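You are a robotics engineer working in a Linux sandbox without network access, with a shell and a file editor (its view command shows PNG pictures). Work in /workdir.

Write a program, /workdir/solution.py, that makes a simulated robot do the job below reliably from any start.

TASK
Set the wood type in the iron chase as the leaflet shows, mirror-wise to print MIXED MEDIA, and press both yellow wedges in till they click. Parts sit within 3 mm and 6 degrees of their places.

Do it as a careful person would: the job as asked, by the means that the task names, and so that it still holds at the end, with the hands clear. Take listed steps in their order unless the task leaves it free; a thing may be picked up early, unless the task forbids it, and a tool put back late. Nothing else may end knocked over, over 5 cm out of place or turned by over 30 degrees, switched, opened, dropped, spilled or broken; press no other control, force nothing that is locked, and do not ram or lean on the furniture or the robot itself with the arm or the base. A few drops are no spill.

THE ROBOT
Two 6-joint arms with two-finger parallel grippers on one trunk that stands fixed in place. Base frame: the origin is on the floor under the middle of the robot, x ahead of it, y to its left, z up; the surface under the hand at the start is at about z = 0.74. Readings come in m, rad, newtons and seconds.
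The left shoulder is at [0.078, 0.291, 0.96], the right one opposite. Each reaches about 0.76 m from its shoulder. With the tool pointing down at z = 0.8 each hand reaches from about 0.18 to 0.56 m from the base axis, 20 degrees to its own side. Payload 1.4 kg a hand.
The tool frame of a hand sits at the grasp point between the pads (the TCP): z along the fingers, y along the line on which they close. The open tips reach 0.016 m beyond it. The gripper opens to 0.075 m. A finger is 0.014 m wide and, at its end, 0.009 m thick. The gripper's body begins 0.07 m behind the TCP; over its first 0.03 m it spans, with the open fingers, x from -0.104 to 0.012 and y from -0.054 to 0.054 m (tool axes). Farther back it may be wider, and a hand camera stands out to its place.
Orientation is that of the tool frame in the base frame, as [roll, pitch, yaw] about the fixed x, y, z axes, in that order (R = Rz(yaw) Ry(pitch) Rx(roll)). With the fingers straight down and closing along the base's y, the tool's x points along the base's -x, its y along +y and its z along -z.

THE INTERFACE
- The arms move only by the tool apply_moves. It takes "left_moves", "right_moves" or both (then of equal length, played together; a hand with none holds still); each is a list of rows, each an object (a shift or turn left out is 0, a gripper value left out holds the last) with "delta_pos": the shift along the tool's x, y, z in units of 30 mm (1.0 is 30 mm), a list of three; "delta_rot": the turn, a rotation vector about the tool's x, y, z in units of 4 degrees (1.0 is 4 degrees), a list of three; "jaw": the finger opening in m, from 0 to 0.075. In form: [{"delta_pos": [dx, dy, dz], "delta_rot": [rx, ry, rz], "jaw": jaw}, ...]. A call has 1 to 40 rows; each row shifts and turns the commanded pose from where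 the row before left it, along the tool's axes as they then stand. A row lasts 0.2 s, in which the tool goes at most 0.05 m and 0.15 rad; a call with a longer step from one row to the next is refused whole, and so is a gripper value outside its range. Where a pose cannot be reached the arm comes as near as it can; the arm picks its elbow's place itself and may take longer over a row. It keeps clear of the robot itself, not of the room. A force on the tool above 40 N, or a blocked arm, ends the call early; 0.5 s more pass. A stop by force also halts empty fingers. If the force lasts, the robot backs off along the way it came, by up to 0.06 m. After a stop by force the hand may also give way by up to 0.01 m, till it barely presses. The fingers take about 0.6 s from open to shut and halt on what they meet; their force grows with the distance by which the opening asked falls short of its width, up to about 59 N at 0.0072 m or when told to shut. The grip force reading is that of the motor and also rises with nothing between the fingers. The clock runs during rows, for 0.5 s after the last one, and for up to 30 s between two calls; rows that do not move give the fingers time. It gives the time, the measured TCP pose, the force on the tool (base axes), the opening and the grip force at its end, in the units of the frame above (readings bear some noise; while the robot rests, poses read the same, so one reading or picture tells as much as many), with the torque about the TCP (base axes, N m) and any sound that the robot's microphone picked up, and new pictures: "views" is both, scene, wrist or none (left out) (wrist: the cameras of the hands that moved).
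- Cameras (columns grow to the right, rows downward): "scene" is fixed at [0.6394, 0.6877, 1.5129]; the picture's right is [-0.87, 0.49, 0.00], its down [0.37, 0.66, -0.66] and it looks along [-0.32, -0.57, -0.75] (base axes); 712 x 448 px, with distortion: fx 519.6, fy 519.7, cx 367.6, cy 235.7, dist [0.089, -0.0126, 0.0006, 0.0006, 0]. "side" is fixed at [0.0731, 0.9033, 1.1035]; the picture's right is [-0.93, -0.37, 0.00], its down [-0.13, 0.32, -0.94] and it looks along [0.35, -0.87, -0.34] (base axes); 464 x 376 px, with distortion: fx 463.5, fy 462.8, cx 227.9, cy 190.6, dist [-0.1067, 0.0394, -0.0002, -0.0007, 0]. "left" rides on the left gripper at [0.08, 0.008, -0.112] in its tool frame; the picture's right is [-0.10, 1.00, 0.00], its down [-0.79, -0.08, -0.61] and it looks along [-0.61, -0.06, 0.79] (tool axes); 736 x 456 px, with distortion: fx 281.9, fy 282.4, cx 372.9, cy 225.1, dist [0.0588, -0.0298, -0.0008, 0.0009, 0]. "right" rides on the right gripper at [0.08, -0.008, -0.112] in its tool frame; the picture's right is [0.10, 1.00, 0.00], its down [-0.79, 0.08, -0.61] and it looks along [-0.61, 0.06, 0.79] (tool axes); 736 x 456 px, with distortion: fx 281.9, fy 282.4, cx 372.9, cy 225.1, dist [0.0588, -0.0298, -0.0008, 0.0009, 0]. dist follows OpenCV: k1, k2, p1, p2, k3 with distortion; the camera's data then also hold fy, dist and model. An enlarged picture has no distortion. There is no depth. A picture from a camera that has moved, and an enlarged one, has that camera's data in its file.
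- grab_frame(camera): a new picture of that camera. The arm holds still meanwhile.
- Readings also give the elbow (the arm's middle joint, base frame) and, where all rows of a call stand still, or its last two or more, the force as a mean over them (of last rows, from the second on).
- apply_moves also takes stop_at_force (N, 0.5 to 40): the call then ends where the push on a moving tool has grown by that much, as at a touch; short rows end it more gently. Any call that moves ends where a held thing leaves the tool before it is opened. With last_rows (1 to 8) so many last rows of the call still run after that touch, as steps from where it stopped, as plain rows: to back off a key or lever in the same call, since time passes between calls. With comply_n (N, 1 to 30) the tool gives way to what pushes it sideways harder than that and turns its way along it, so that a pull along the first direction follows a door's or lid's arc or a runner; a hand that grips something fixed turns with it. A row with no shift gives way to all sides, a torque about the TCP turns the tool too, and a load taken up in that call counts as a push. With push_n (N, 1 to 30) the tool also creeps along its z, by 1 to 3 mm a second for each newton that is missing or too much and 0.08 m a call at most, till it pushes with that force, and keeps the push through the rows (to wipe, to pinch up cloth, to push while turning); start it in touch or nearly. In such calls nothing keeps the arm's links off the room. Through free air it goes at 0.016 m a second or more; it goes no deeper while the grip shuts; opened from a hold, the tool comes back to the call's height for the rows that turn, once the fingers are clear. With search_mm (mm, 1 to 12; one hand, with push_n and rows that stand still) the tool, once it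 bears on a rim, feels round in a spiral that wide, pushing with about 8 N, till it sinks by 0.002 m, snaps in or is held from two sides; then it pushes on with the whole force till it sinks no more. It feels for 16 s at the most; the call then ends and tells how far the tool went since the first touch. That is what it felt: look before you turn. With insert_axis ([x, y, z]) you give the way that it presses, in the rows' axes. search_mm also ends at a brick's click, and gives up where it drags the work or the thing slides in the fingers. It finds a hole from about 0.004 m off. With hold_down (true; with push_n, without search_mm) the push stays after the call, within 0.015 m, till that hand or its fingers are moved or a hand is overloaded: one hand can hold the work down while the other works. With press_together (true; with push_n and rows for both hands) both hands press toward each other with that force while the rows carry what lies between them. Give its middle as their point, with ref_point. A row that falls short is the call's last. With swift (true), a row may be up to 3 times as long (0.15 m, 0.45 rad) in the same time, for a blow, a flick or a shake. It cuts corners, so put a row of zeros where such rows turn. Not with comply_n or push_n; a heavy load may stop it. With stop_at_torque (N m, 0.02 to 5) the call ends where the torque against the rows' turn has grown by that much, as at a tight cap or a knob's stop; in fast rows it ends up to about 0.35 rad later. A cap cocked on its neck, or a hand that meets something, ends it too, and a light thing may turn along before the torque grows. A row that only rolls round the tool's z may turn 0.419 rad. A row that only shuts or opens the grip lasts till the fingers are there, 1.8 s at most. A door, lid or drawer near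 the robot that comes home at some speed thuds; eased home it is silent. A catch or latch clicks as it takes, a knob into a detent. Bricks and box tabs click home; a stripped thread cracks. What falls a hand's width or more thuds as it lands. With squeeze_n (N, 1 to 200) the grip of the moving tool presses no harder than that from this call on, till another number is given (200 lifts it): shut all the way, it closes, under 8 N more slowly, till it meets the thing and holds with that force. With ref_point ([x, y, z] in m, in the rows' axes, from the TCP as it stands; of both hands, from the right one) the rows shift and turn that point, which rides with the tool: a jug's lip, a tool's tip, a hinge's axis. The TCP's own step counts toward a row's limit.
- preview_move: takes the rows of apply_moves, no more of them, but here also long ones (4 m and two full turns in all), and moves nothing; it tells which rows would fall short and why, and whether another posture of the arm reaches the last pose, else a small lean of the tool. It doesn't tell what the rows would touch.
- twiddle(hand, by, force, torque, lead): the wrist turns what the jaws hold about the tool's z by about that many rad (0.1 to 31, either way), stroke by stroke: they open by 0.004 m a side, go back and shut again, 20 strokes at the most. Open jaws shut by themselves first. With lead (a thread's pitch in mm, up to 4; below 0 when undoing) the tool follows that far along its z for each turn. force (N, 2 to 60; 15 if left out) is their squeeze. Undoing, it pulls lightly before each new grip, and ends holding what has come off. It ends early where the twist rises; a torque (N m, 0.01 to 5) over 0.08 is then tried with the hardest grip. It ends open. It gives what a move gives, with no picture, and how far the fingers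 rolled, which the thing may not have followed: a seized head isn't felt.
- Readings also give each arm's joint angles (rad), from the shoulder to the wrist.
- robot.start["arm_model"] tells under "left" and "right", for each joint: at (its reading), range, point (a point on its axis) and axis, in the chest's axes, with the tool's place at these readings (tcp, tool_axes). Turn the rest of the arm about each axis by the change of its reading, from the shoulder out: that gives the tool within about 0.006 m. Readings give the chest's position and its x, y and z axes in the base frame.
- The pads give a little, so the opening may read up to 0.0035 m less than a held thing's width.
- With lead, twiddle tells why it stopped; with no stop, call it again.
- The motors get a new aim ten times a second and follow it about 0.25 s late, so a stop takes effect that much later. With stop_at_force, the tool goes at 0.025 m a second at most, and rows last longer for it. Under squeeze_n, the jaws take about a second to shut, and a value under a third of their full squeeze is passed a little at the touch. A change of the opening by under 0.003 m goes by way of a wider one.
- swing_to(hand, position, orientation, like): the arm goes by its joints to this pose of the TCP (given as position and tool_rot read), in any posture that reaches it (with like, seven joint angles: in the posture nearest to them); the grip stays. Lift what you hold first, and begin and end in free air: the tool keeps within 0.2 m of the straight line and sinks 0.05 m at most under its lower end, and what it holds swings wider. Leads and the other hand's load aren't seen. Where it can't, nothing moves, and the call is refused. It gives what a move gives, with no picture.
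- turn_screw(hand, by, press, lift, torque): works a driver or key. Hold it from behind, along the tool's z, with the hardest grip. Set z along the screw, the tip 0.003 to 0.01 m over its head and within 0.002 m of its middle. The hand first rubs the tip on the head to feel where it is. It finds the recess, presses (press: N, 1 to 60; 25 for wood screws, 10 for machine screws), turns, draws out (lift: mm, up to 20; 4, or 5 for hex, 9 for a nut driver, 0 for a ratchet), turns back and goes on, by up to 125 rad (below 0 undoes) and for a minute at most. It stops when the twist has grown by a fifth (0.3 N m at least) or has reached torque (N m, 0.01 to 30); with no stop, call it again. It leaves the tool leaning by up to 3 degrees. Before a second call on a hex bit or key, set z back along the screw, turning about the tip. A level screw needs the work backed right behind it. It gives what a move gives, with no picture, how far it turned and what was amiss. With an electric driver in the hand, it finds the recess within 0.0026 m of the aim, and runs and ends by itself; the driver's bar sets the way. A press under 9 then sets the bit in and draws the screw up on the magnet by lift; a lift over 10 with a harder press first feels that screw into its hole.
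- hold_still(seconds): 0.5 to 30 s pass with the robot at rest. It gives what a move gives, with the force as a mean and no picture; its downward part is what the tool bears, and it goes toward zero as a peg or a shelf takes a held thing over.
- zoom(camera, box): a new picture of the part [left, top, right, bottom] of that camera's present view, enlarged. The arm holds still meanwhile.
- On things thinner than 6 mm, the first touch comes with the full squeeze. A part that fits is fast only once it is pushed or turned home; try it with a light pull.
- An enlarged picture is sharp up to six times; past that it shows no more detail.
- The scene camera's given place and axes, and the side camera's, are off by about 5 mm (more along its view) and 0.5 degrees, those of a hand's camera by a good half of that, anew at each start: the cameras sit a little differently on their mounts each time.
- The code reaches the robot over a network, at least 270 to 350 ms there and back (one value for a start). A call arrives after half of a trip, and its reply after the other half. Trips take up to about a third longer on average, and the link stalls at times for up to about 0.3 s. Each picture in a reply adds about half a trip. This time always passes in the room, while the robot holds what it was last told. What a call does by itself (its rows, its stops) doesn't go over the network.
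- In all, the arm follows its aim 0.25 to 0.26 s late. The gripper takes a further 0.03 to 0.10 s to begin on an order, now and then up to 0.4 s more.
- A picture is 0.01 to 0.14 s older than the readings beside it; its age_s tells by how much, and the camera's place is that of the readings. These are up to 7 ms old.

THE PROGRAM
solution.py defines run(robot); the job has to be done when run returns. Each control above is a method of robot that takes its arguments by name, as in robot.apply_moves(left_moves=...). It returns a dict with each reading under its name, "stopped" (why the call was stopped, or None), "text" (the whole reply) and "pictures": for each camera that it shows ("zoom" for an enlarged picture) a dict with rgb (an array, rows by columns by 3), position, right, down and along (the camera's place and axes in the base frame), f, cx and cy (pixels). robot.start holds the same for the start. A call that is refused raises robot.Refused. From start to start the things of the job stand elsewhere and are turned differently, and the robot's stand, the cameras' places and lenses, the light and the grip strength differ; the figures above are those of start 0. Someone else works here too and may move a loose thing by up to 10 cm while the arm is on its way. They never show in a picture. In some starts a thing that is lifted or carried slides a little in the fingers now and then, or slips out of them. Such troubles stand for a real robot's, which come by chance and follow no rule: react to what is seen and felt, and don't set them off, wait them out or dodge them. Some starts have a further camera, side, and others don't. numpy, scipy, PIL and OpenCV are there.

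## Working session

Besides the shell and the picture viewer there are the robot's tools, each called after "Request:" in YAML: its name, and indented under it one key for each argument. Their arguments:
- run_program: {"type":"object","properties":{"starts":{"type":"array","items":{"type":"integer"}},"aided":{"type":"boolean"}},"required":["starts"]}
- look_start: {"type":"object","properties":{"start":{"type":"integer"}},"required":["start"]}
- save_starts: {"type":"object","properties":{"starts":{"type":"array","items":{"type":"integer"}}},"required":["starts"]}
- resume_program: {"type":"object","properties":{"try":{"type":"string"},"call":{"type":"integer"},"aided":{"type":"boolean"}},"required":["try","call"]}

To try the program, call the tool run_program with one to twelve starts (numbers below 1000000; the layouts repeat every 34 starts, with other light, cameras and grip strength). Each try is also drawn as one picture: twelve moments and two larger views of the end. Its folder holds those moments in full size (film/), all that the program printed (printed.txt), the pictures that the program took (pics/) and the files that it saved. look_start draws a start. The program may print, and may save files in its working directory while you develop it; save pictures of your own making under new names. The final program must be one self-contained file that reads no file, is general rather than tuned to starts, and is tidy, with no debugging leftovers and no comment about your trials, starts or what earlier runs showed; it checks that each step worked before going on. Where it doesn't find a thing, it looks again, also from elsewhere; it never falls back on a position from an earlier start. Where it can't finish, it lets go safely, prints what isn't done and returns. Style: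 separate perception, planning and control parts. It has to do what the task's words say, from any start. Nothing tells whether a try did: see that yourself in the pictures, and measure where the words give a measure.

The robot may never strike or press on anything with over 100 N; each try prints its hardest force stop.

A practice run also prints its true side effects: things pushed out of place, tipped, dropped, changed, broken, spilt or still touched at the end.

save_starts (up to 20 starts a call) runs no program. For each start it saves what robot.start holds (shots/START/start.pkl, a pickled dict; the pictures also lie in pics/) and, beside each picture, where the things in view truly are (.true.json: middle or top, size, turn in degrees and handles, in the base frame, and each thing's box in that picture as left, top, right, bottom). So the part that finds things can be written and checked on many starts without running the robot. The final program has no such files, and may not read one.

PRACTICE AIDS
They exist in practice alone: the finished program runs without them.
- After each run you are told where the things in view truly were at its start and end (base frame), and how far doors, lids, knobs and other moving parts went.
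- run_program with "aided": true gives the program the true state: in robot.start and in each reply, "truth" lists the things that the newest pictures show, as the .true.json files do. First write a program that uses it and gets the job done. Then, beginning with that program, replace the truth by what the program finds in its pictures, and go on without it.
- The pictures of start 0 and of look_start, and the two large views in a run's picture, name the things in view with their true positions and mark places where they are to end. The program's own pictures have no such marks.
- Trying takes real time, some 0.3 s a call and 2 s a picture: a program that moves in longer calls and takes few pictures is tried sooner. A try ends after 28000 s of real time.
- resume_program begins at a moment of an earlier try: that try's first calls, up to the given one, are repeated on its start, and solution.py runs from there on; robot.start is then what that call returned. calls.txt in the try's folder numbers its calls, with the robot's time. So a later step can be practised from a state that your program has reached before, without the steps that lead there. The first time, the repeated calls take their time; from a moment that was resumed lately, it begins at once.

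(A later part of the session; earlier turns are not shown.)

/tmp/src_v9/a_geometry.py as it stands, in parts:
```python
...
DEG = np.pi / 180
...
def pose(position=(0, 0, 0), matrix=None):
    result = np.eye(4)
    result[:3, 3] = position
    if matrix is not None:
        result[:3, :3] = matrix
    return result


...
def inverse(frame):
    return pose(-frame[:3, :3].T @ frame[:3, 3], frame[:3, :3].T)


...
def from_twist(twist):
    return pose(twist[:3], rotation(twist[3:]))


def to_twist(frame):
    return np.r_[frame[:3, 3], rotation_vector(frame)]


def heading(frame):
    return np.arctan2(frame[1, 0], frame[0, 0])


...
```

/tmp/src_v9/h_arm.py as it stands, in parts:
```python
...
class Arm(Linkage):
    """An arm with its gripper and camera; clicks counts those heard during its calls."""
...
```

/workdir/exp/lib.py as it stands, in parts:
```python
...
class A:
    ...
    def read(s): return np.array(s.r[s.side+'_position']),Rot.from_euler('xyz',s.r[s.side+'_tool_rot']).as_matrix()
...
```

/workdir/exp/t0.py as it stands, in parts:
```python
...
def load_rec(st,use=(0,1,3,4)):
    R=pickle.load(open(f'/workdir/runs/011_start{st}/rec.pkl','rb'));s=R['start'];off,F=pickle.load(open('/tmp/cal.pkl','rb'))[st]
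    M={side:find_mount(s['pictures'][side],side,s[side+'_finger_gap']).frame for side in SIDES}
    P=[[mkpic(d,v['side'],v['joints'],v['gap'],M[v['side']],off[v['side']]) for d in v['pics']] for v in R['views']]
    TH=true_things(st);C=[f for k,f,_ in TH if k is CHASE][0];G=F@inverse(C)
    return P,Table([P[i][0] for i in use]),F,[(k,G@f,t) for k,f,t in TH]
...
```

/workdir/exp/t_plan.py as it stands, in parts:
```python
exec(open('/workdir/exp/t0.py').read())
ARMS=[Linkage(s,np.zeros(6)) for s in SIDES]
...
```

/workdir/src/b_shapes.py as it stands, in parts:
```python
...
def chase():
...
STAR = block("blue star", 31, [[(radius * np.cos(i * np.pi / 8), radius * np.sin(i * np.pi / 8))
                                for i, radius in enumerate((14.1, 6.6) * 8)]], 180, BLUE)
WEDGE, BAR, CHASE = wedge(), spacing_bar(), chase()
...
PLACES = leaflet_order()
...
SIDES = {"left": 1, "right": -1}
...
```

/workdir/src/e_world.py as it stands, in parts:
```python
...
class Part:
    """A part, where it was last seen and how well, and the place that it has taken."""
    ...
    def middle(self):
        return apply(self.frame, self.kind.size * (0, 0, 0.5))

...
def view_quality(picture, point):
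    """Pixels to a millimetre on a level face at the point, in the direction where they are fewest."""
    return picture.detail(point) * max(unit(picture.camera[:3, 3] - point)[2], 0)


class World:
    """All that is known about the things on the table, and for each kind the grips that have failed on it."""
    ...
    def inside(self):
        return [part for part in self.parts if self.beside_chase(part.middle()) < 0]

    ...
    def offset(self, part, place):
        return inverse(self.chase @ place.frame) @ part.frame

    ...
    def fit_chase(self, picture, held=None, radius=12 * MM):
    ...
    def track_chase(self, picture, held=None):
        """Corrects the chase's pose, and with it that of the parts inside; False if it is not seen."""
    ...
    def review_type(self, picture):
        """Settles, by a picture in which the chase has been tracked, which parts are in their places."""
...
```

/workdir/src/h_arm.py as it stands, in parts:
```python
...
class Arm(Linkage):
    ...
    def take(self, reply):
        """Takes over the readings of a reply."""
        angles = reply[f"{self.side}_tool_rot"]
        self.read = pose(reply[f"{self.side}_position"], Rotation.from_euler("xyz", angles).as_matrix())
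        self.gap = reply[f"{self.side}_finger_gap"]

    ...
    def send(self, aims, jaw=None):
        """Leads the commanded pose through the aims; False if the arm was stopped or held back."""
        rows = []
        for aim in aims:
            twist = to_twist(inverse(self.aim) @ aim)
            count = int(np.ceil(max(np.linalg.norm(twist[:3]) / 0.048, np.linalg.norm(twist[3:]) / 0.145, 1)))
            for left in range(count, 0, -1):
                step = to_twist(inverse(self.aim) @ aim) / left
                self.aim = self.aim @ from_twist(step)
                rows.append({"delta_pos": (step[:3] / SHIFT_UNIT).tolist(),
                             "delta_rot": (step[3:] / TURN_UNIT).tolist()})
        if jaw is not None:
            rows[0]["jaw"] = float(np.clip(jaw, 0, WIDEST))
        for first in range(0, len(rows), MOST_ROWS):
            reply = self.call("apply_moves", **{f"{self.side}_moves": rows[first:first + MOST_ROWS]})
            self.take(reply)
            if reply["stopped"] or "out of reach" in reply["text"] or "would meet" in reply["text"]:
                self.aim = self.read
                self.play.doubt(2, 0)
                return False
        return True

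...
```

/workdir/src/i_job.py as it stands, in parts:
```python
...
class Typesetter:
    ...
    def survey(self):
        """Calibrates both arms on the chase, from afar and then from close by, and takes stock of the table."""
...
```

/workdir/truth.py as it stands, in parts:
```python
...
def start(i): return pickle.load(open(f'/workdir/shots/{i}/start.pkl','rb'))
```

```bash
cd /workdir; for r in 043_start29 043_start63; do echo == $r; n=$(grep -n 'proofread' runs/$r/log.txt | tail -1 | cut -d: -f1); sed -n "${n},\$p" runs/$r/log.txt | cut -c1-200; done; grep -c "PLACE None" runs/04*/log.txt runs/03[5-9]*/log.txt | tr '\n' ' '
```

```text
== 043_start29
#436 proofread
#436 look_at [477.2 109.5]
#437 . move l 6 gap 74.8 F [-6.5, 2.4, -0.7]
#438 fit_chase -> score 0.88 share 0.55
#438 track_chase True [0.3 1.1 0.1 -0.3 -0.1 0.1]
#438 measure -> SET letter D score 0.90 share 0.89 change [-0. -0.3 -0.8 0. 0.8 -0. ]
#438 measure -> SET letter E score 0.86 share 0.90 change [-0.6 0. -0.3 0.6 1. 0.1]
#438 measure -> SET letter E score 0.84 share 0.85 change [-1. 0.7 -1.3 1.3 0.4 0.4]
#438 measure -> SET letter I score 0.96 share 0.84 change [-0.2 0. -0.1 -0.1 0.5 -0. ]
#438 measure -> SET blue star score 0.77 share 0.90 change [-0.1 0.8 0.4 0.2 -0.4 -0.2]
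#438 measure -> SET letter M score 0.94 share 0.73 change [-0.5 -0.5 0.3 0.3 0. -0. ]
#438 measure -> SET red diamond score 0.87 share 0.50 change [-0.9 0.5 0. 0.4 2.2 -0.4]
#438 measure -> SET letter I score 0.92 share 0.68 change [0.2 -0.2 -0.3 -0.5 -0.1 -0. ]
#438 measure -> SET letter M score 0.87 share 0.86 change [1.2 0.2 -0.8 0. -0.8 -0. ]
#438 measure -> SET letter X score 0.90 share 0.84 change [1.8 -1.2 -0.9 -0.2 -0. -0.6]
#438 measure -> SET letter D score 0.89 share 0.84 change [-0.3 0.2 -0.7 0.8 -0.1 0.5]
#438 look_at [391.6 136.6]
#439 . move l 4 gap 74.8 F [4.8, -2.6, -1.2]
#440 fit_chase -> score 0.87 share 0.54
#440 track_chase True [-1.1 -1. 0.1 0. 0.1 -0.1]
#440 measure -> SET letter A score 0.93 share 0.93 change [0.2 -0.2 -0.4 -0.1 0.7 0.1]
#440 measure -> SET letter D score 0.76 share 0.91 change [0.1 0.3 0.9 0.3 -0.6 -0.1]
#440 measure -> SET letter E score 0.87 share 0.90 change [0.8 0.1 1. -0.2 -2.1 0.1]
#440 measure -> SET letter E score 0.81 share 0.85 change [1.2 -0.3 0.9 -0.4 -2.5 0.2]
#440 measure -> SET yellow wedge score 0.87 share 1.00 change [0.4 -0.5 1.6 -1.7 -2.1 -0. ]
#440 measure -> SET letter I score 0.95 share 0.84 change [-0.1 0.1 0.4 0.1 0.3 -0. ]
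#440 measure -> SET blue star score 0.77 share 0.85 change [0.7 -0.4 0.2 -0. 0.5 0.1]
#440 measure -> SET letter M score 0.93 share 0.71 change [0.4 -0.1 -0.2 -0.3 -0. -0.1]
#440 measure -> SET red diamond score 0.88 share 0.84 change [-0.5 -0.2 -0.8 0.3 -0.2 0.1]
#440 measure -> SET letter I score 0.92 share 0.68 change [-0.3 0.1 0.1 -0.1 -0.5 0.5]
#440 measure -> SET letter M score 0.86 share 0.86 change [1.3 0.2 -0.7 0. -0.4 0.2]
#440 measure -> SET yellow wedge score 0.80 share 0.91 change [0.8 1. 2.4 0.6 -2.4 0.1]
#440 measure -> SET letter X score 0.89 share 0.84 change [-0.8 0. -0.3 -0.1 -0.2 0.2]
#440 measure -> SET letter D score 0.84 share 0.84 change [0.7 0.1 -0.3 -0. -0.5 0. ]
#441 . move l 10 gap 74.8 F [3.0, 1.0, 0.5]
#441 END cpu 119
== 043_start63
#447 proofread
#447 look_at [475.8 109.1]
#448 . move l 7 gap 74.5 F [-5.9, 2.0, -1.7]
#449 fit_chase -> score 0.90 share 0.56
#449 track_chase True [0.8 3.4 0.4 -0.1 -0.1 0.2]
#449 measure -> SET letter D score 0.93 share 0.90 change [0. -0.3 -0.5 -0.1 0.8 -0.1]
#449 measure -> SET letter E score 0.87 share 0.85 change [0.2 0.7 -1.5 0.4 1.2 0.2]
#449 measure -> SET letter E score 0.89 share 0.90 change [-0.4 -0.1 -0.1 0.2 1.1 -0.1]
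#449 measure -> SET letter I score 0.96 share 0.85 change [0.1 0.3 -0.6 0.2 -1.8 -0.1]
#449 measure -> SET blue star score 0.81 share 0.89 change [0. 0.3 0.4 -0. -0.2 0. ]
#449 measure -> SET letter M score 0.89 share 0.86 change [0.7 0.2 -0.5 0.2 -0.4 -0. ]
#449 measure -> SET letter M score 0.84 share 0.86 change [-0.2 -0.2 0.2 -0. 0.2 -0.1]
#449 measure -> SET red diamond score 0.89 share 0.68 change [-0.5 0.5 -0.3 1.2 1.6 -0.1]
#449 measure -> SET letter I score 0.95 share 0.67 change [0.1 -0.2 -0. -0.2 0.3 -0. ]
#449 measure -> SET letter X score 0.92 share 0.83 change [0.2 -0.7 -0.9 0.2 -0.5 -0. ]
#449 measure -> SET letter D score 0.94 share 0.84 change [-0.3 0.1 -0.2 0.4 0.1 0.3]
#449 look_at [391.5 138.4]
#450 . move l 4 gap 74.5 F [0.3, -0.1, -0.3]
#451 fit_chase -> score 0.85 share 0.53
#451 track_chase True [-1.8 -1.8 0.3 -0.2 0.2 -0.2]
#451 measure -> SET letter A score 0.94 share 0.92 change [0.5 -0.1 -0.5 0.2 0.3 -0. ]
#451 measure -> SET letter D score 0.85 share 0.91 change [0.1 0.4 0.3 0.7 -0.1 -0. ]
#451 measure -> SET letter E score 0.84 share 0.85 change [1.2 -0.4 0.7 -0.5 -2.4 -0.1]
#451 measure -> SET letter E score 0.88 share 0.91 change [1. 0.2 0.5 0.3 -2.3 0.2]
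#451 measure -> SET yellow wedge score 0.85 share 1.00 change [0.7 0.7 0.9 1. -2.9 0.1]
#451 measure -> SET letter I score 0.97 share 0.86 change [0.2 -0.3 0.3 -0.6 -0.5 0.3]
#451 measure -> SET blue star score 0.82 share 0.84 change [0.4 -0.3 0.2 -0.1 0.3 -0. ]
#451 measure -> SET yellow wedge score 0.83 share 0.95 change [-1.2 -0.3 1.3 0.8 2.9 -0.1]
#451 measure -> SET letter M score 0.90 share 0.85 change [0.9 0.2 -0.6 0.3 -0.2 0. ]
#451 measure -> SET letter M score 0.94 share 0.78 change [0.4 -0. -0.3 -0. -0.2 -0. ]
#451 measure -> SET red diamond score 0.90 share 0.77 change [-0.4 -0.2 -0.7 -0.5 -0.7 -0.1]
#451 measure -> SET letter I score 0.95 share 0.67 change [-0.3 0.1 0.1 -0.1 -0.1 0.3]
#451 measure -> SET letter X score 0.93 share 0.83 change [-0.6 -0. -0.4 -0.2 -0. 0.1]
#451 measure -> SET letter D score 0.89 share 0.84 change [0.4 0.1 -0.4 0.2 0. -0. ]
#452 . move l 10 gap 74.5 F [3.3, 0.2, 1.4]
#452 END cpu 138
runs/040_start58/log.txt:0 runs/040_start61/log.txt:0 runs/040_start62/log.txt:0 runs/041_start25/log.txt:0 runs/041_start26/log.txt:0 runs/041_start27/log.txt:0 runs/043_start29/log.txt:0 runs/043_start63/log.txt:0 runs/035_start21/log.txt:0 runs/036_start54/log.txt:0 runs/036_start56/log.txt:0 runs/036_start57/log.txt:0 runs/036_start87/log.txt:0 runs/037_start57/log.txt:0 runs/037_start91/log.txt:0 
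```

```bash
cd /workdir; export OMP_NUM_THREADS=1 OPENBLAS_NUM_THREADS=1; cat > exp/replay.py <<'EOF'
# replays the survey of a plain run on its recorded pictures; then ts.look(i, gap) gives calibrated pictures
exec(open('/workdir/exp/t0.py').read())
class Rec:
    class Refused(Exception): pass
    def __init__(s,run,st):
        s.fs=sorted([g for g in glob.glob(f'/workdir/runs/{run}/pics/*.png') if '/000_' not in g],key=lambda g:int(g.split('/')[-1].split('_')[0]));s.i=0
        s.start=pickle.load(open(f'/workdir/shots/{st}/start.pkl','rb'));s.state={k:v for k,v in s.start.items() if k!='pictures'};s.state.update(stopped=None,text='')
        s.aim={d:pose(s.start[d+'_position'],Rotation.from_euler('xyz',s.start[d+'_tool_rot']).as_matrix()) for d in SIDES}
    def load(s,i):
        J=json.load(open(s.fs[i][:-4]+'.json'));J['rgb']=np.array(Image.open(s.fs[i]).convert('RGB'));return J
    def grab_frame(s,camera): s.i+=1;return dict(pictures={camera:s.load(s.i-1)})
    def zoom(s,camera,box): s.i+=1;return dict(pictures={'zoom':s.load(s.i-1)})
    def apply_moves(s,**k):
        (n,rows),=k.items();d=n.split('_')[0]
        for r in rows: s.aim[d]=s.aim[d]@from_twist(np.r_[np.array(r['delta_pos'])*.03,np.array(r['delta_rot'])*4*DEG])
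        s.state[d+'_position']=s.aim[d][:3,3];s.state[d+'_tool_rot']=Rotation.from_matrix(s.aim[d][:3,:3]).as_euler('xyz');return s.state
def replay(run,st):
    r=Rec(run,st);ts=Typesetter(r);Arm.miss=lambda a,t:0.0;ts.survey()
    def look(i,side,gap=.075):
        r.i=i;a=[a for a in ts.arms if a.side==side][0];a.gap=gap;return a.look()
    ts.look=look;return ts
EOF
cat > /tmp/v16.py <<'EOF'
exec(open('/workdir/exp/replay.py').read())
ts=replay('042_start29',29);W=ts.world;print(W.chase[:3,3]*1e3,heading(W.chase)/DEG)
W.parts=[Part(pl.kind,W.chase@pl.frame,1,pl) for pl in PLACES if pl.kind is not WEDGE]
om=World.measure
def m(w,p,part):
    f=om(w,p,part)
    if part.kind is STAR: print('   star %.2f %.2f'%(f.score,f.share),to_twist(w.offset(Part(STAR,f.frame),PLACES[7]))*U,'q was %.2f now %.2f'%(part.quality,view_quality(p,part.middle())))
    return f
World.measure=m
for i,gap in ((138,.075),(139,.075),(140,.075),(146,.052),(149,.075),(155,.052),(158,.075),(159,.075),(160,.075),(161,.075)):
    if i==146: W.parts+=[Part(WEDGE,W.chase@PLACES[-2].frame,1,PLACES[-2])]
    if i==155: W.parts+=[Part(WEDGE,W.chase@PLACES[-1].frame,1,PLACES[-1])]
    p=ts.look(i,'left',gap);c=W.chase;f=W.fit_chase(p);print(i,'chase %.2f %.2f'%(f.score,f.share),to_twist(inverse(c)@f.frame)*U)
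    if W.track_chase(p): W.review_type(p)
    print('   ',[(q.kind.name,q.quality,q.place is None) for q in W.inside() if not q.quality or not q.place])
EOF
ls shots/29 2>/dev/null
```

```text
(no output)
```

Request:
save_starts:
  starts: [29,30,31]

```text
shots/29: start.pkl, pics/000_scene.true.json, pics/000_right.true.json, pics/000_left.true.json, pics/000_side.true.json
shots/30: start.pkl, pics/000_scene.true.json, pics/000_right.true.json, pics/000_left.true.json, pics/000_side.true.json
shots/31: start.pkl, pics/000_scene.true.json, pics/000_right.true.json, pics/000_left.true.json, pics/000_side.true.json
```

```bash
cd /workdir; export OMP_NUM_THREADS=1 OPENBLAS_NUM_THREADS=1; python3 /tmp/v16.py
```

```text
[431.9 122.2 744.8] -17.1740400051586
138 chase 0.88 0.55 [ 2.7  2.1  1.8 -0.3 -0.1  0.3]
   star 0.77 0.89 [-0.4 -1.7  1.3  0.1 -1.1 -0. ] q was 1.00 now 1.39
    []
139 chase 0.82 0.59 [-1.3 -0.8 -0.4  0.2  0.2 -0.2]
   star 0.77 0.81 [-0.8 -1.5  1.9 -0.1 -1.8  0.2] q was 1.39 now 1.09
    []
140 chase 0.87 0.42 [ 0.3 -2.   0.2 -0.1 -0.1 -0.2]
   star 0.79 0.89 [-1.3 -1.7  2.8  0.7 -1.3  0.2] q was 1.09 now 1.59
    []
146 chase 0.87 0.34 [ 0.3  1.7 -0.7  0.   0.1  0.1]
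    []
149 chase 0.88 0.30 [ 0.1 -0.6 -0.1 -0.1 -0.  -0. ]
    []
155 chase 0.85 0.66 [ 1.7 -1.9  0.7  0.  -0.2  0.1]
    []
158 chase 0.86 0.50 [-2.1  0.3 -0.6  0.3  0.2 -0.2]
    []
159 chase 0.88 0.55 [ 0.6  3.4  0.2 -0.2 -0.1  0.3]
   star 0.76 0.90 [-2.1 -1.7  3.4  0.4 -1.2  0.2] q was 1.59 now 1.40
    []
160 chase 0.84 0.52 [-1.5 -1.4  0.3 -0.   0.2 -0.1]
   star 0.78 0.83 [-2.7 -1.4  3.9  0.4 -1.6  0.1] q was 1.40 now 1.10
    []
161 chase 0.86 0.42 [ 0.7 -1.4  0.1 -0.1 -0.2 -0.2]
   star 0.78 0.90 [-2.  -1.7  3.6  1.2 -1.   0.2] q was 1.10 now 1.60
    []
```

```bash
cd /workdir; ls; ls src exp; wc -l src/*; cat src/e_world.py
```

```text
build.py
exp
pics
runs
shots
solution.py
src
start0
truth.py
exp:
an.py
arm1.py
cal.py
cal_blocks.py
cal_chase.py
cal_chase2.py
cal_fing.py
cal_fing2.py
chase_fits.pkl
check.py
dev.py
drop.py
dry.py
errmodel.py
kin.py
lg.sh
lib.py
mirror.py
mk_press.py
mock.py
mont.py
mounts.pkl
moved.py
rec.py
replay.py
show.py
slides.py
sub.py
t0.py
t_plan.py
x1.py
x_press.py

src:
a_geometry.py
b_shapes.py
c_edges.py
d_search.py
e_world.py
f_kinematics.py
g_calibration.py
g_planning.py
h_arm.py
i_job.py
   113 src/a_geometry.py
   288 src/b_shapes.py
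   213 src/c_edges.py
   257 src/d_search.py
   359 src/e_world.py
    88 src/f_kinematics.py
    32 src/g_calibration.py
   403 src/g_planning.py
   169 src/h_arm.py
   465 src/i_job.py
  2387 total


# ======================================================================================
# Perception: the table and what lies on it
# ======================================================================================

EVERYWHERE = np.ones(MAP_SHAPE, bool)
LEAFLET_HALF, LEAFLET_SLOPE = 0.213, 58 * DEG
SURE, IN_VIEW = 0.72, 0.35


def mean_of_views(views, measure):
    """For each cell of the map, the mean vote (-1 to 1) on its colour in the views that show it."""
    votes = sum(np.clip(measure(*np.moveaxis(colours + 1, -1, 0)), -1, 1) * seen for colours, seen in views)
    return (votes / np.maximum(sum(seen.astype(int) for _, seen in views), 1)).astype(np.float32)


def greenness(red, green, _):
    return 20 * (green - red) / (green + red + 20)


def whiteness(red, green, blue):
    return np.maximum(np.min([(blue / red - 0.7) / 0.2, (1.16 - green / red) / 0.1, (red - 70) / 70], 0), -0.2)


def mat_pattern(x, y):
    return (np.abs(x) < MAT_HALF[0]) & (np.abs(y) < MAT_HALF[1])


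def leaflet_pattern(x, y):
    """Plus one on the lowest strip of the leaflet, and minus one before that strip and beside it."""
    strip, along = (x > 0) & (x < 0.025), np.abs(y) < LEAFLET_HALF
    return np.sign(x) * along * (np.abs(x) < 0.025) - strip * ~along * (np.abs(y) < LEAFLET_HALF + 0.08)


def best_match(votes, pattern, headings, allowed):
    """The level pose, at an allowed cell, in which a pattern over its x and y agrees best with the votes."""
    around, options = CELL * (np.indices((241, 361)).T - (120, 180)), []
    for way in (turn(Z, angle) for angle in headings):
        kernel = pattern(*(around @ way[:2, :2]).T).astype(np.float32)
        agreement = cv2.filter2D(votes, -1, kernel, borderType=cv2.BORDER_CONSTANT)[allowed]
        options.append((agreement.max(), shift(*MAP_POINTS[allowed][agreement.argmax()], MAT_TOP) @ way))
    return max(options, key=lambda option: option[0])[1]


def map_in(frame):
    """The x and the y of the map's cells in a level frame."""
    return np.moveaxis((MAP_POINTS - frame[:2, 3]) @ frame[:2, :2], -1, 0)


class Table:
    """The mat, with its x axis toward the leaflet, the leaning leaflet, and where parts may lie."""

    def __init__(self, pictures):
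        views = [overhead(picture, MAT_TOP) for picture in pictures]
        self.mat = best_match(mean_of_views(views, greenness), mat_pattern, np.arange(-15, 15, 0.5) * DEG, EVERYWHERE)
        ahead, aside = map_in(self.mat)
        foot = best_match(mean_of_views(views, whiteness), leaflet_pattern, [heading(self.mat)],
                          (np.abs(ahead - MAT_HALF[0] - 0.02) < 0.06) & (np.abs(aside) < MAT_HALF[1] / 2))
        self.leaflet = foot @ turn(Y, -LEAFLET_SLOPE)
        beyond, across = map_in(foot)
        behind = (beyond > 5 * MM) & (np.abs(across) < LEAFLET_HALF + 0.01 + beyond)
        self.region = (np.abs(ahead) < MAT_HALF[0] + 0.11) & (np.abs(aside) < MAT_HALF[1] + 0.11) & ~behind

    def stand(self, slack=0.0):
        """The leaflet's stand as a box, with a margin at its sides that slack (0 to 1) uses up."""
        half = LEAFLET_HALF + 20 * MM * np.clip(1 - slack, 0, 1)
        return self.leaflet, np.array([-0.02, -half, -0.3]), np.array([0.34, half, 3 * MM])

    def inset(self, points):
        """How far points lie inside the mat's edge."""
        return (MAT_HALF - np.abs(apply(inverse(self.mat), points)[..., :2])).min(-1)


@dataclass(eq=False)
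class Part:
    """A part, where it was last seen and how well, and the place that it has taken."""
    kind: Kind
    frame: np.ndarray
    quality: float = 0.0
    place: Place = None

    def middle(self):
        return apply(self.frame, self.kind.size * (0, 0, 0.5))

    def box(self, margin=0.0):
        return self.kind.box(self.frame, margin)

    def stance(self):
        """The frame under the part that is turned as the part is, but for quarter turns that bring z up."""
        up = np.abs(self.frame[2, :3]).argmax()
        z_axis = np.eye(3)[up] * np.sign(self.frame[2, up])
        y_axis = X if up == 1 else Y
        way = pose(matrix=np.c_[np.cross(y_axis, z_axis), y_axis, z_axis])
        size = np.abs(way[:3, :3]).T @ self.kind.size
        return shift(z=self.kind.size[2] / 2) @ way @ shift(z=-size[2] / 2), size

    def has_fallen(self):
        return self.stance()[0][2, 2] < 0.5

    def overlaps(self, others):
        return any(box_distance(other.box(), self.middle()) <= 0 for other in others)

    def crowds(self, others):
        corners = apply(self.frame, self.kind.points())
        return any(box_distance(other.box(), corners).min() < 20 * MM for other in others)


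def view_quality(picture, point):
    """Pixels to a millimetre on a level face at the point, in the direction where they are fewest."""
    return picture.detail(point) * max(unit(picture.camera[:3, 3] - point)[2], 0)


class World:
    """All that is known about the things on the table, and for each kind the grips that have failed on it."""

    def __init__(self, table, chase):
        self.table, self.chase, self.parts, self.failed_grips = table, chase, [], defaultdict(list)

    # ---- what is where ----

    def missing(self):
        return NEEDED - Counter(part.kind for part in self.parts)

    def holder(self, place):
        return next((part for part in self.parts if part.place is place), None)

    def loose(self, kind=None):
        return [part for part in self.parts if part.place is None and kind in (None, part.kind)]

    def forget(self, part):
        self.parts = [other for other in self.parts if other is not part]

    def drop_doubles(self):
        """Loose parts that take up the same room as another are one with it; the best seen is kept."""
        for part in sorted(self.loose(), key=lambda part: part.quality):
            if part.overlaps(other for other in self.parts if other is not part):
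                self.forget(part)

    def beside_chase(self, point):
        """How far a point is from the chase, seen from above; negative over it."""
        return (np.abs(apply(inverse(self.chase), point)[:2]) - CHASE.size[:2] / 2).max()

    def hugs_chase(self, bar):
        """Whether the bar lies on the mat with no room for a finger between it and the chase, at either end."""
        return all(5 * MM < self.beside_chase(apply(bar.frame, end * X)) < 26 * MM for end in (-0.07, 0.07))

    def inside(self):
        return [part for part in self.parts if self.beside_chase(part.middle()) < 0]

    def floors(self, point):
        """The heights at which a part near the point may rest."""
        if self.beside_chase(point) > 10 * MM:
            return [MAT_TOP - MM]
        return self.chase[2, 3] + np.array([BED_FLOOR, CHASE.size[2], 28 * MM])

    def offset(self, part, place):
        return inverse(self.chase @ place.frame) @ part.frame

    def is_seated(self, part, place, highest=6 * MM):
        """Whether a part is down in the chase, so near the place that its neighbours will push it home."""
        off = self.offset(part, place)
        underside = apply(off, np.c_[rectangle(*part.kind.size[:2]), np.zeros(4)])
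        return (part.kind is place.kind and underside[:, 2].max() < highest + (part.kind is WEDGE) * 2 * MM
                and -9 * MM < off[0, 3] < 5 * MM and abs(off[1, 3]) < (30 if part.kind is BAR else 6) * MM
                and off[2, 2] > 0.9 and abs(wrap(heading(off), part.kind.period)) < 9 * DEG)

    def row_part(self, place, way):
        """The parts that are set before (-1) or after (1) a place in its row, the nearest first."""
        others = PLACES[PLACES.index(place)::way][1:]
        return [self.holder(other) for other in others if other.row == place.row and self.holder(other)]

    def lag(self, place):
        """By how much the row before a place falls short of being closed up."""
        return max([0.0] + [-self.offset(part, part.place)[0, 3] for part in self.row_part(place, -1)[:1]])

    def bar_gap(self, bar):
        """The widest gap between the bar and where it lies when it bears on a closed-up far row."""
        return -apply(self.offset(bar, bar.place), [(-0.09, 0, 0), (0.09, 0, 0)])[:, 1].min()

    def blockers(self, but=None):
        """Boxes that may hide a part's edges from a camera; those of the bar are lost where type touches it."""
        walls = [(frame, low + 0.7 * MM, high - 0.7 * MM) for frame, low, high in chase_boxes(self.chase)[1:]]
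        margin = 1.5 * MM if but and but.kind is BAR else -0.7 * MM
        return walls + [part.box(margin) for part in self.parts if part is not but]

    def obstacles(self, but=None):
        """Boxes that the hand has to keep clear of; set type counts as deeper, so that no finger rubs along it."""
        return chase_boxes(self.chase) + [
            part.box(np.array([0, 3 * MM, 0]) if part.place and part.kind is not BAR else 0.0)
            for part in self.parts if part is not but]

    # ---- learning from pictures ----

    def fit_chase(self, picture, held=None, radius=12 * MM):
        into, inside = inverse(self.chase), [part for part in self.inside() if part is not held]
        outline = CHASE.outline.carrying([part.kind.box(into @ part.frame, 0.5 * MM) for part in inside])
        blockers = [part.box(0.5 * MM) for part in self.parts if part not in inside]
        fit = refit_long(picture, outline, self.chase, radius, stiffness(5, 1.2), blockers)
        if fit.score < SURE:
            guess = find_chase(picture, self.table.region).frame
            fit = max(fit, refit_long(picture, outline, guess, radius, stiffness(5, 1.2), blockers),
                      key=lambda fit: fit.score)
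        return fit

    def track_chase(self, picture, held=None):
        """Corrects the chase's pose, and with it that of the parts inside; False if it is not seen."""
        fit = self.fit_chase(picture, held)
        change = to_twist(inverse(self.chase) @ fit.frame)
        near = np.linalg.norm(change[:3]) < 10 * MM and np.linalg.norm(change[3:]) < 3 * DEG
        if fit.score < (0.6 if near else SURE) or fit.share < (0.1 if near else 0.3):
            return False
        for part in self.inside():
            if part is not held:
                part.frame = fit.frame @ inverse(self.chase) @ part.frame
        self.chase = fit.frame
        return True

    def measure(self, picture, part):
        """Fits a part afresh near its known pose; a set part is taken to have moved only on good evidence."""
        blockers, unmoved = self.blockers(part), Fit(part.frame)
        if part.kind is BAR:
            return self.measure_bar(picture, part, blockers)
        if part.place:
            unmoved = refit(picture, part.kind, part.frame, 6 * MM, stiffness(3, 3), blockers)
            if unmoved.score > SURE:
                return unmoved
        fit = refit(picture, part.kind, part.frame, 16 * MM, stiffness(6, 4), blockers, swing=6 * DEG)
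        if 0.4 < fit.score < 0.8:
            fit = try_leaning(picture, part.kind, fit, blockers)
        return fit if fit.score > unmoved.score + 0.08 else unmoved

    def measure_bar(self, picture, bar, blockers):
        """Fits the bar; its distance is hard to tell from its end, so on the mat it is tied to the mat's height."""
        start, belief = bar.frame, stiffness((12, 6, 4), (2, 2, 4))
        if lean(start) < 6 * DEG:
            start, height = levelled(start), start[2, 3] - MAT_TOP
            if height < 5 * MM and min(self.table.inset(bar.middle()), self.beside_chase(bar.middle())) > 0:
                start, belief = raised(start, -height), stiffness((12, 6, 1.5), (1.5, 1.5, 4))
        if bar.place:
            return refit_long(picture, BAR.outline, start, 5 * MM, stiffness((6, 4, 2), (0.7, 1.5, 3)), blockers)
        return refit_long(picture, BAR.outline, start, 14 * MM, belief, blockers)

    def share_in_view(self, picture, part):
        return visible_edges(picture, part.kind.outline, part.frame, self.blockers(part)).share

    def review(self, picture, parts):
        """Measures those of the parts that are in view and lists the ones seen.

        A loose part that is missed is forgotten at once.  A set one that is missed, or seems out of
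        its place, is at first only doubted, by a quality of nil.
        """
        seen = []
        for part in list(parts):
            quality, share = view_quality(picture, part.middle()), self.share_in_view(picture, part)
            if quality < min(0.8 * part.quality, 0.9) or share < IN_VIEW:
                continue
            fit, trusted = self.measure(picture, part), part.place and part.quality
            strayed = trusted and not self.is_seated(Part(part.kind, fit.frame), part.place)
            if fit.is_fair() and not strayed:
                if quality > 0.7 * part.quality or distance(fit.frame, part.frame) > 8 * MM:
                    part.frame, part.quality = fit.frame, quality
                seen.append(part)
            elif quality > 0.7 and share > 0.6:
                if not trusted:
                    self.forget(part)
                part.quality = 0.0
        return seen

    def review_around(self, picture, part):
        """Measures a part's loose neighbours even if they were once seen better, so that their distances are right."""
        neighbours = [other for other in self.loose() if other is not part and distance(other.frame, part.frame) < 0.12]
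        for other in neighbours:
            other.quality = min(other.quality, 0.7)
        self.review(picture, neighbours)

    def review_type(self, picture):
        """Settles, by a picture in which the chase has been tracked, which parts are in their places."""
        for part in self.review(picture, self.inside()[::-1]):
            part.place = next((place for place in PLACES
                               if self.is_seated(part, place) and self.holder(place) in (None, part)), None)
        for place in PLACES:
            if place.kind in self.missing() and not self.holder(place):
                part = Part(place.kind, self.chase @ place.frame, place=place)
                fit = self.measure(picture, part)
                if self.is_seated(Part(place.kind, fit.frame), place) and self.admit(picture, place.kind, fit, IN_VIEW):
                    self.parts[-1].place = place

    def observe(self, picture):
        """Takes in all that a picture from close by shows."""
        if visible_edges(picture, CHASE.outline, self.chase).share > 0.2 and self.track_chase(picture):
            self.review_type(picture)
        inside = self.inside()
        self.review(picture, [part for part in self.parts if part not in inside])
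        self.scan(picture)

    def recognise(self, picture, part):
        """Tries all kinds and turns on a loose part; False if it has turned out to be of another kind."""
        if part.kind is BAR or part.place:
            return True
        known, blockers, point = self.measure(picture, part), self.blockers(part), part.middle() + 10 * MM * Z
        options = [identify(picture, point, SMALL_KINDS, self.floors(point), blockers)]
        if part.has_fallen() and part.kind is not WEDGE:
            options.append((part.kind, identify_fallen(picture, point, part.kind, self.floors(point), blockers)))
        kind, fit = max(options, key=lambda option: evidence(picture, *option))
        gain = evidence(picture, kind, fit) - evidence(picture, part.kind, known)
        if gain > (0.02 if shows_figure(picture, kind, fit.frame) else 0.15) and fit.score > SURE and fit.share > 0.5:
            if kind is not part.kind:
                self.forget(part)
                self.admit(picture, kind, fit)
                return False
            part.frame = nearest_alike(kind, fit.frame, part.frame)
        return True

    def novelties(self, picture, least_quality):
        """Points at which the picture shows something unknown, as long as small parts are missing."""
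        tried, known = [], None
        while known != len(self.parts):
            known = len(self.parts)
            for point in lumps(picture, self.table.region, [part.box(3 * MM) for part in self.loose()]):
                if (set(self.missing()) - {BAR} and view_quality(picture, point) > least_quality
                        and all(box_distance(part.box(), point - 10 * MM * Z) > 4 * MM for part in self.loose())
                        and all(np.linalg.norm(point - other) > 8 * MM for other in tried)):
                    tried.append(point)
                    yield point

    def scan(self, picture):
        """Looks for the missing parts wherever the picture shows something that is not yet known."""
        if BAR in self.missing():
            self.admit(picture, BAR, find_bar(picture, self.table.region, self.blockers()))
        for point in self.novelties(picture, 0.45):
            wanted = [kind for kind in self.missing() if kind is not BAR]
            self.admit(picture, *identify(picture, point, wanted, self.floors(point), self.blockers()))

    def scan_fallen(self, picture):
        """Looks likewise for missing parts that have fallen over, or that lean on something near."""
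        for point in self.novelties(picture, 1.0):
            kinds, floors, blockers = list(self.missing() - Counter([BAR])), self.floors(point), self.blockers()
            fits = [(kind, identify_fallen(picture, point, kind, floors, blockers))
                    for kind in kinds if kind is not WEDGE]
            if min(box_distance(box, point) for box in blockers) < 30 * MM:
                fits.append(identify_leaning(picture, point, kinds, floors[0], blockers))
            for kind, fit in sorted(fits, key=lambda entry: -entry[1].score):
                if self.admit(picture, kind, fit):
                    break

    def admit(self, picture, kind, fit, least_share=0.55):
        """Adds a well-fitted part if there is room for it, and says whether it did.

        A leaning one must fit better than others, above all an I, for which any dark stripe may pass.
        """
        leaning = (12 if kind is LETTER_I else 22) < lean(fit.frame) / DEG < 72
        if fit.score < SURE + 0.08 * leaning or fit.share < least_share:
            return False
        part = Part(kind, fit.frame, view_quality(picture, fit.frame[:3, 3]))
        if part.overlaps(self.parts) or any(box_distance(box, part.middle()) <= 0 for box in chase_boxes(self.chase)):
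            return False
        self.parts.append(part)
        return True
```

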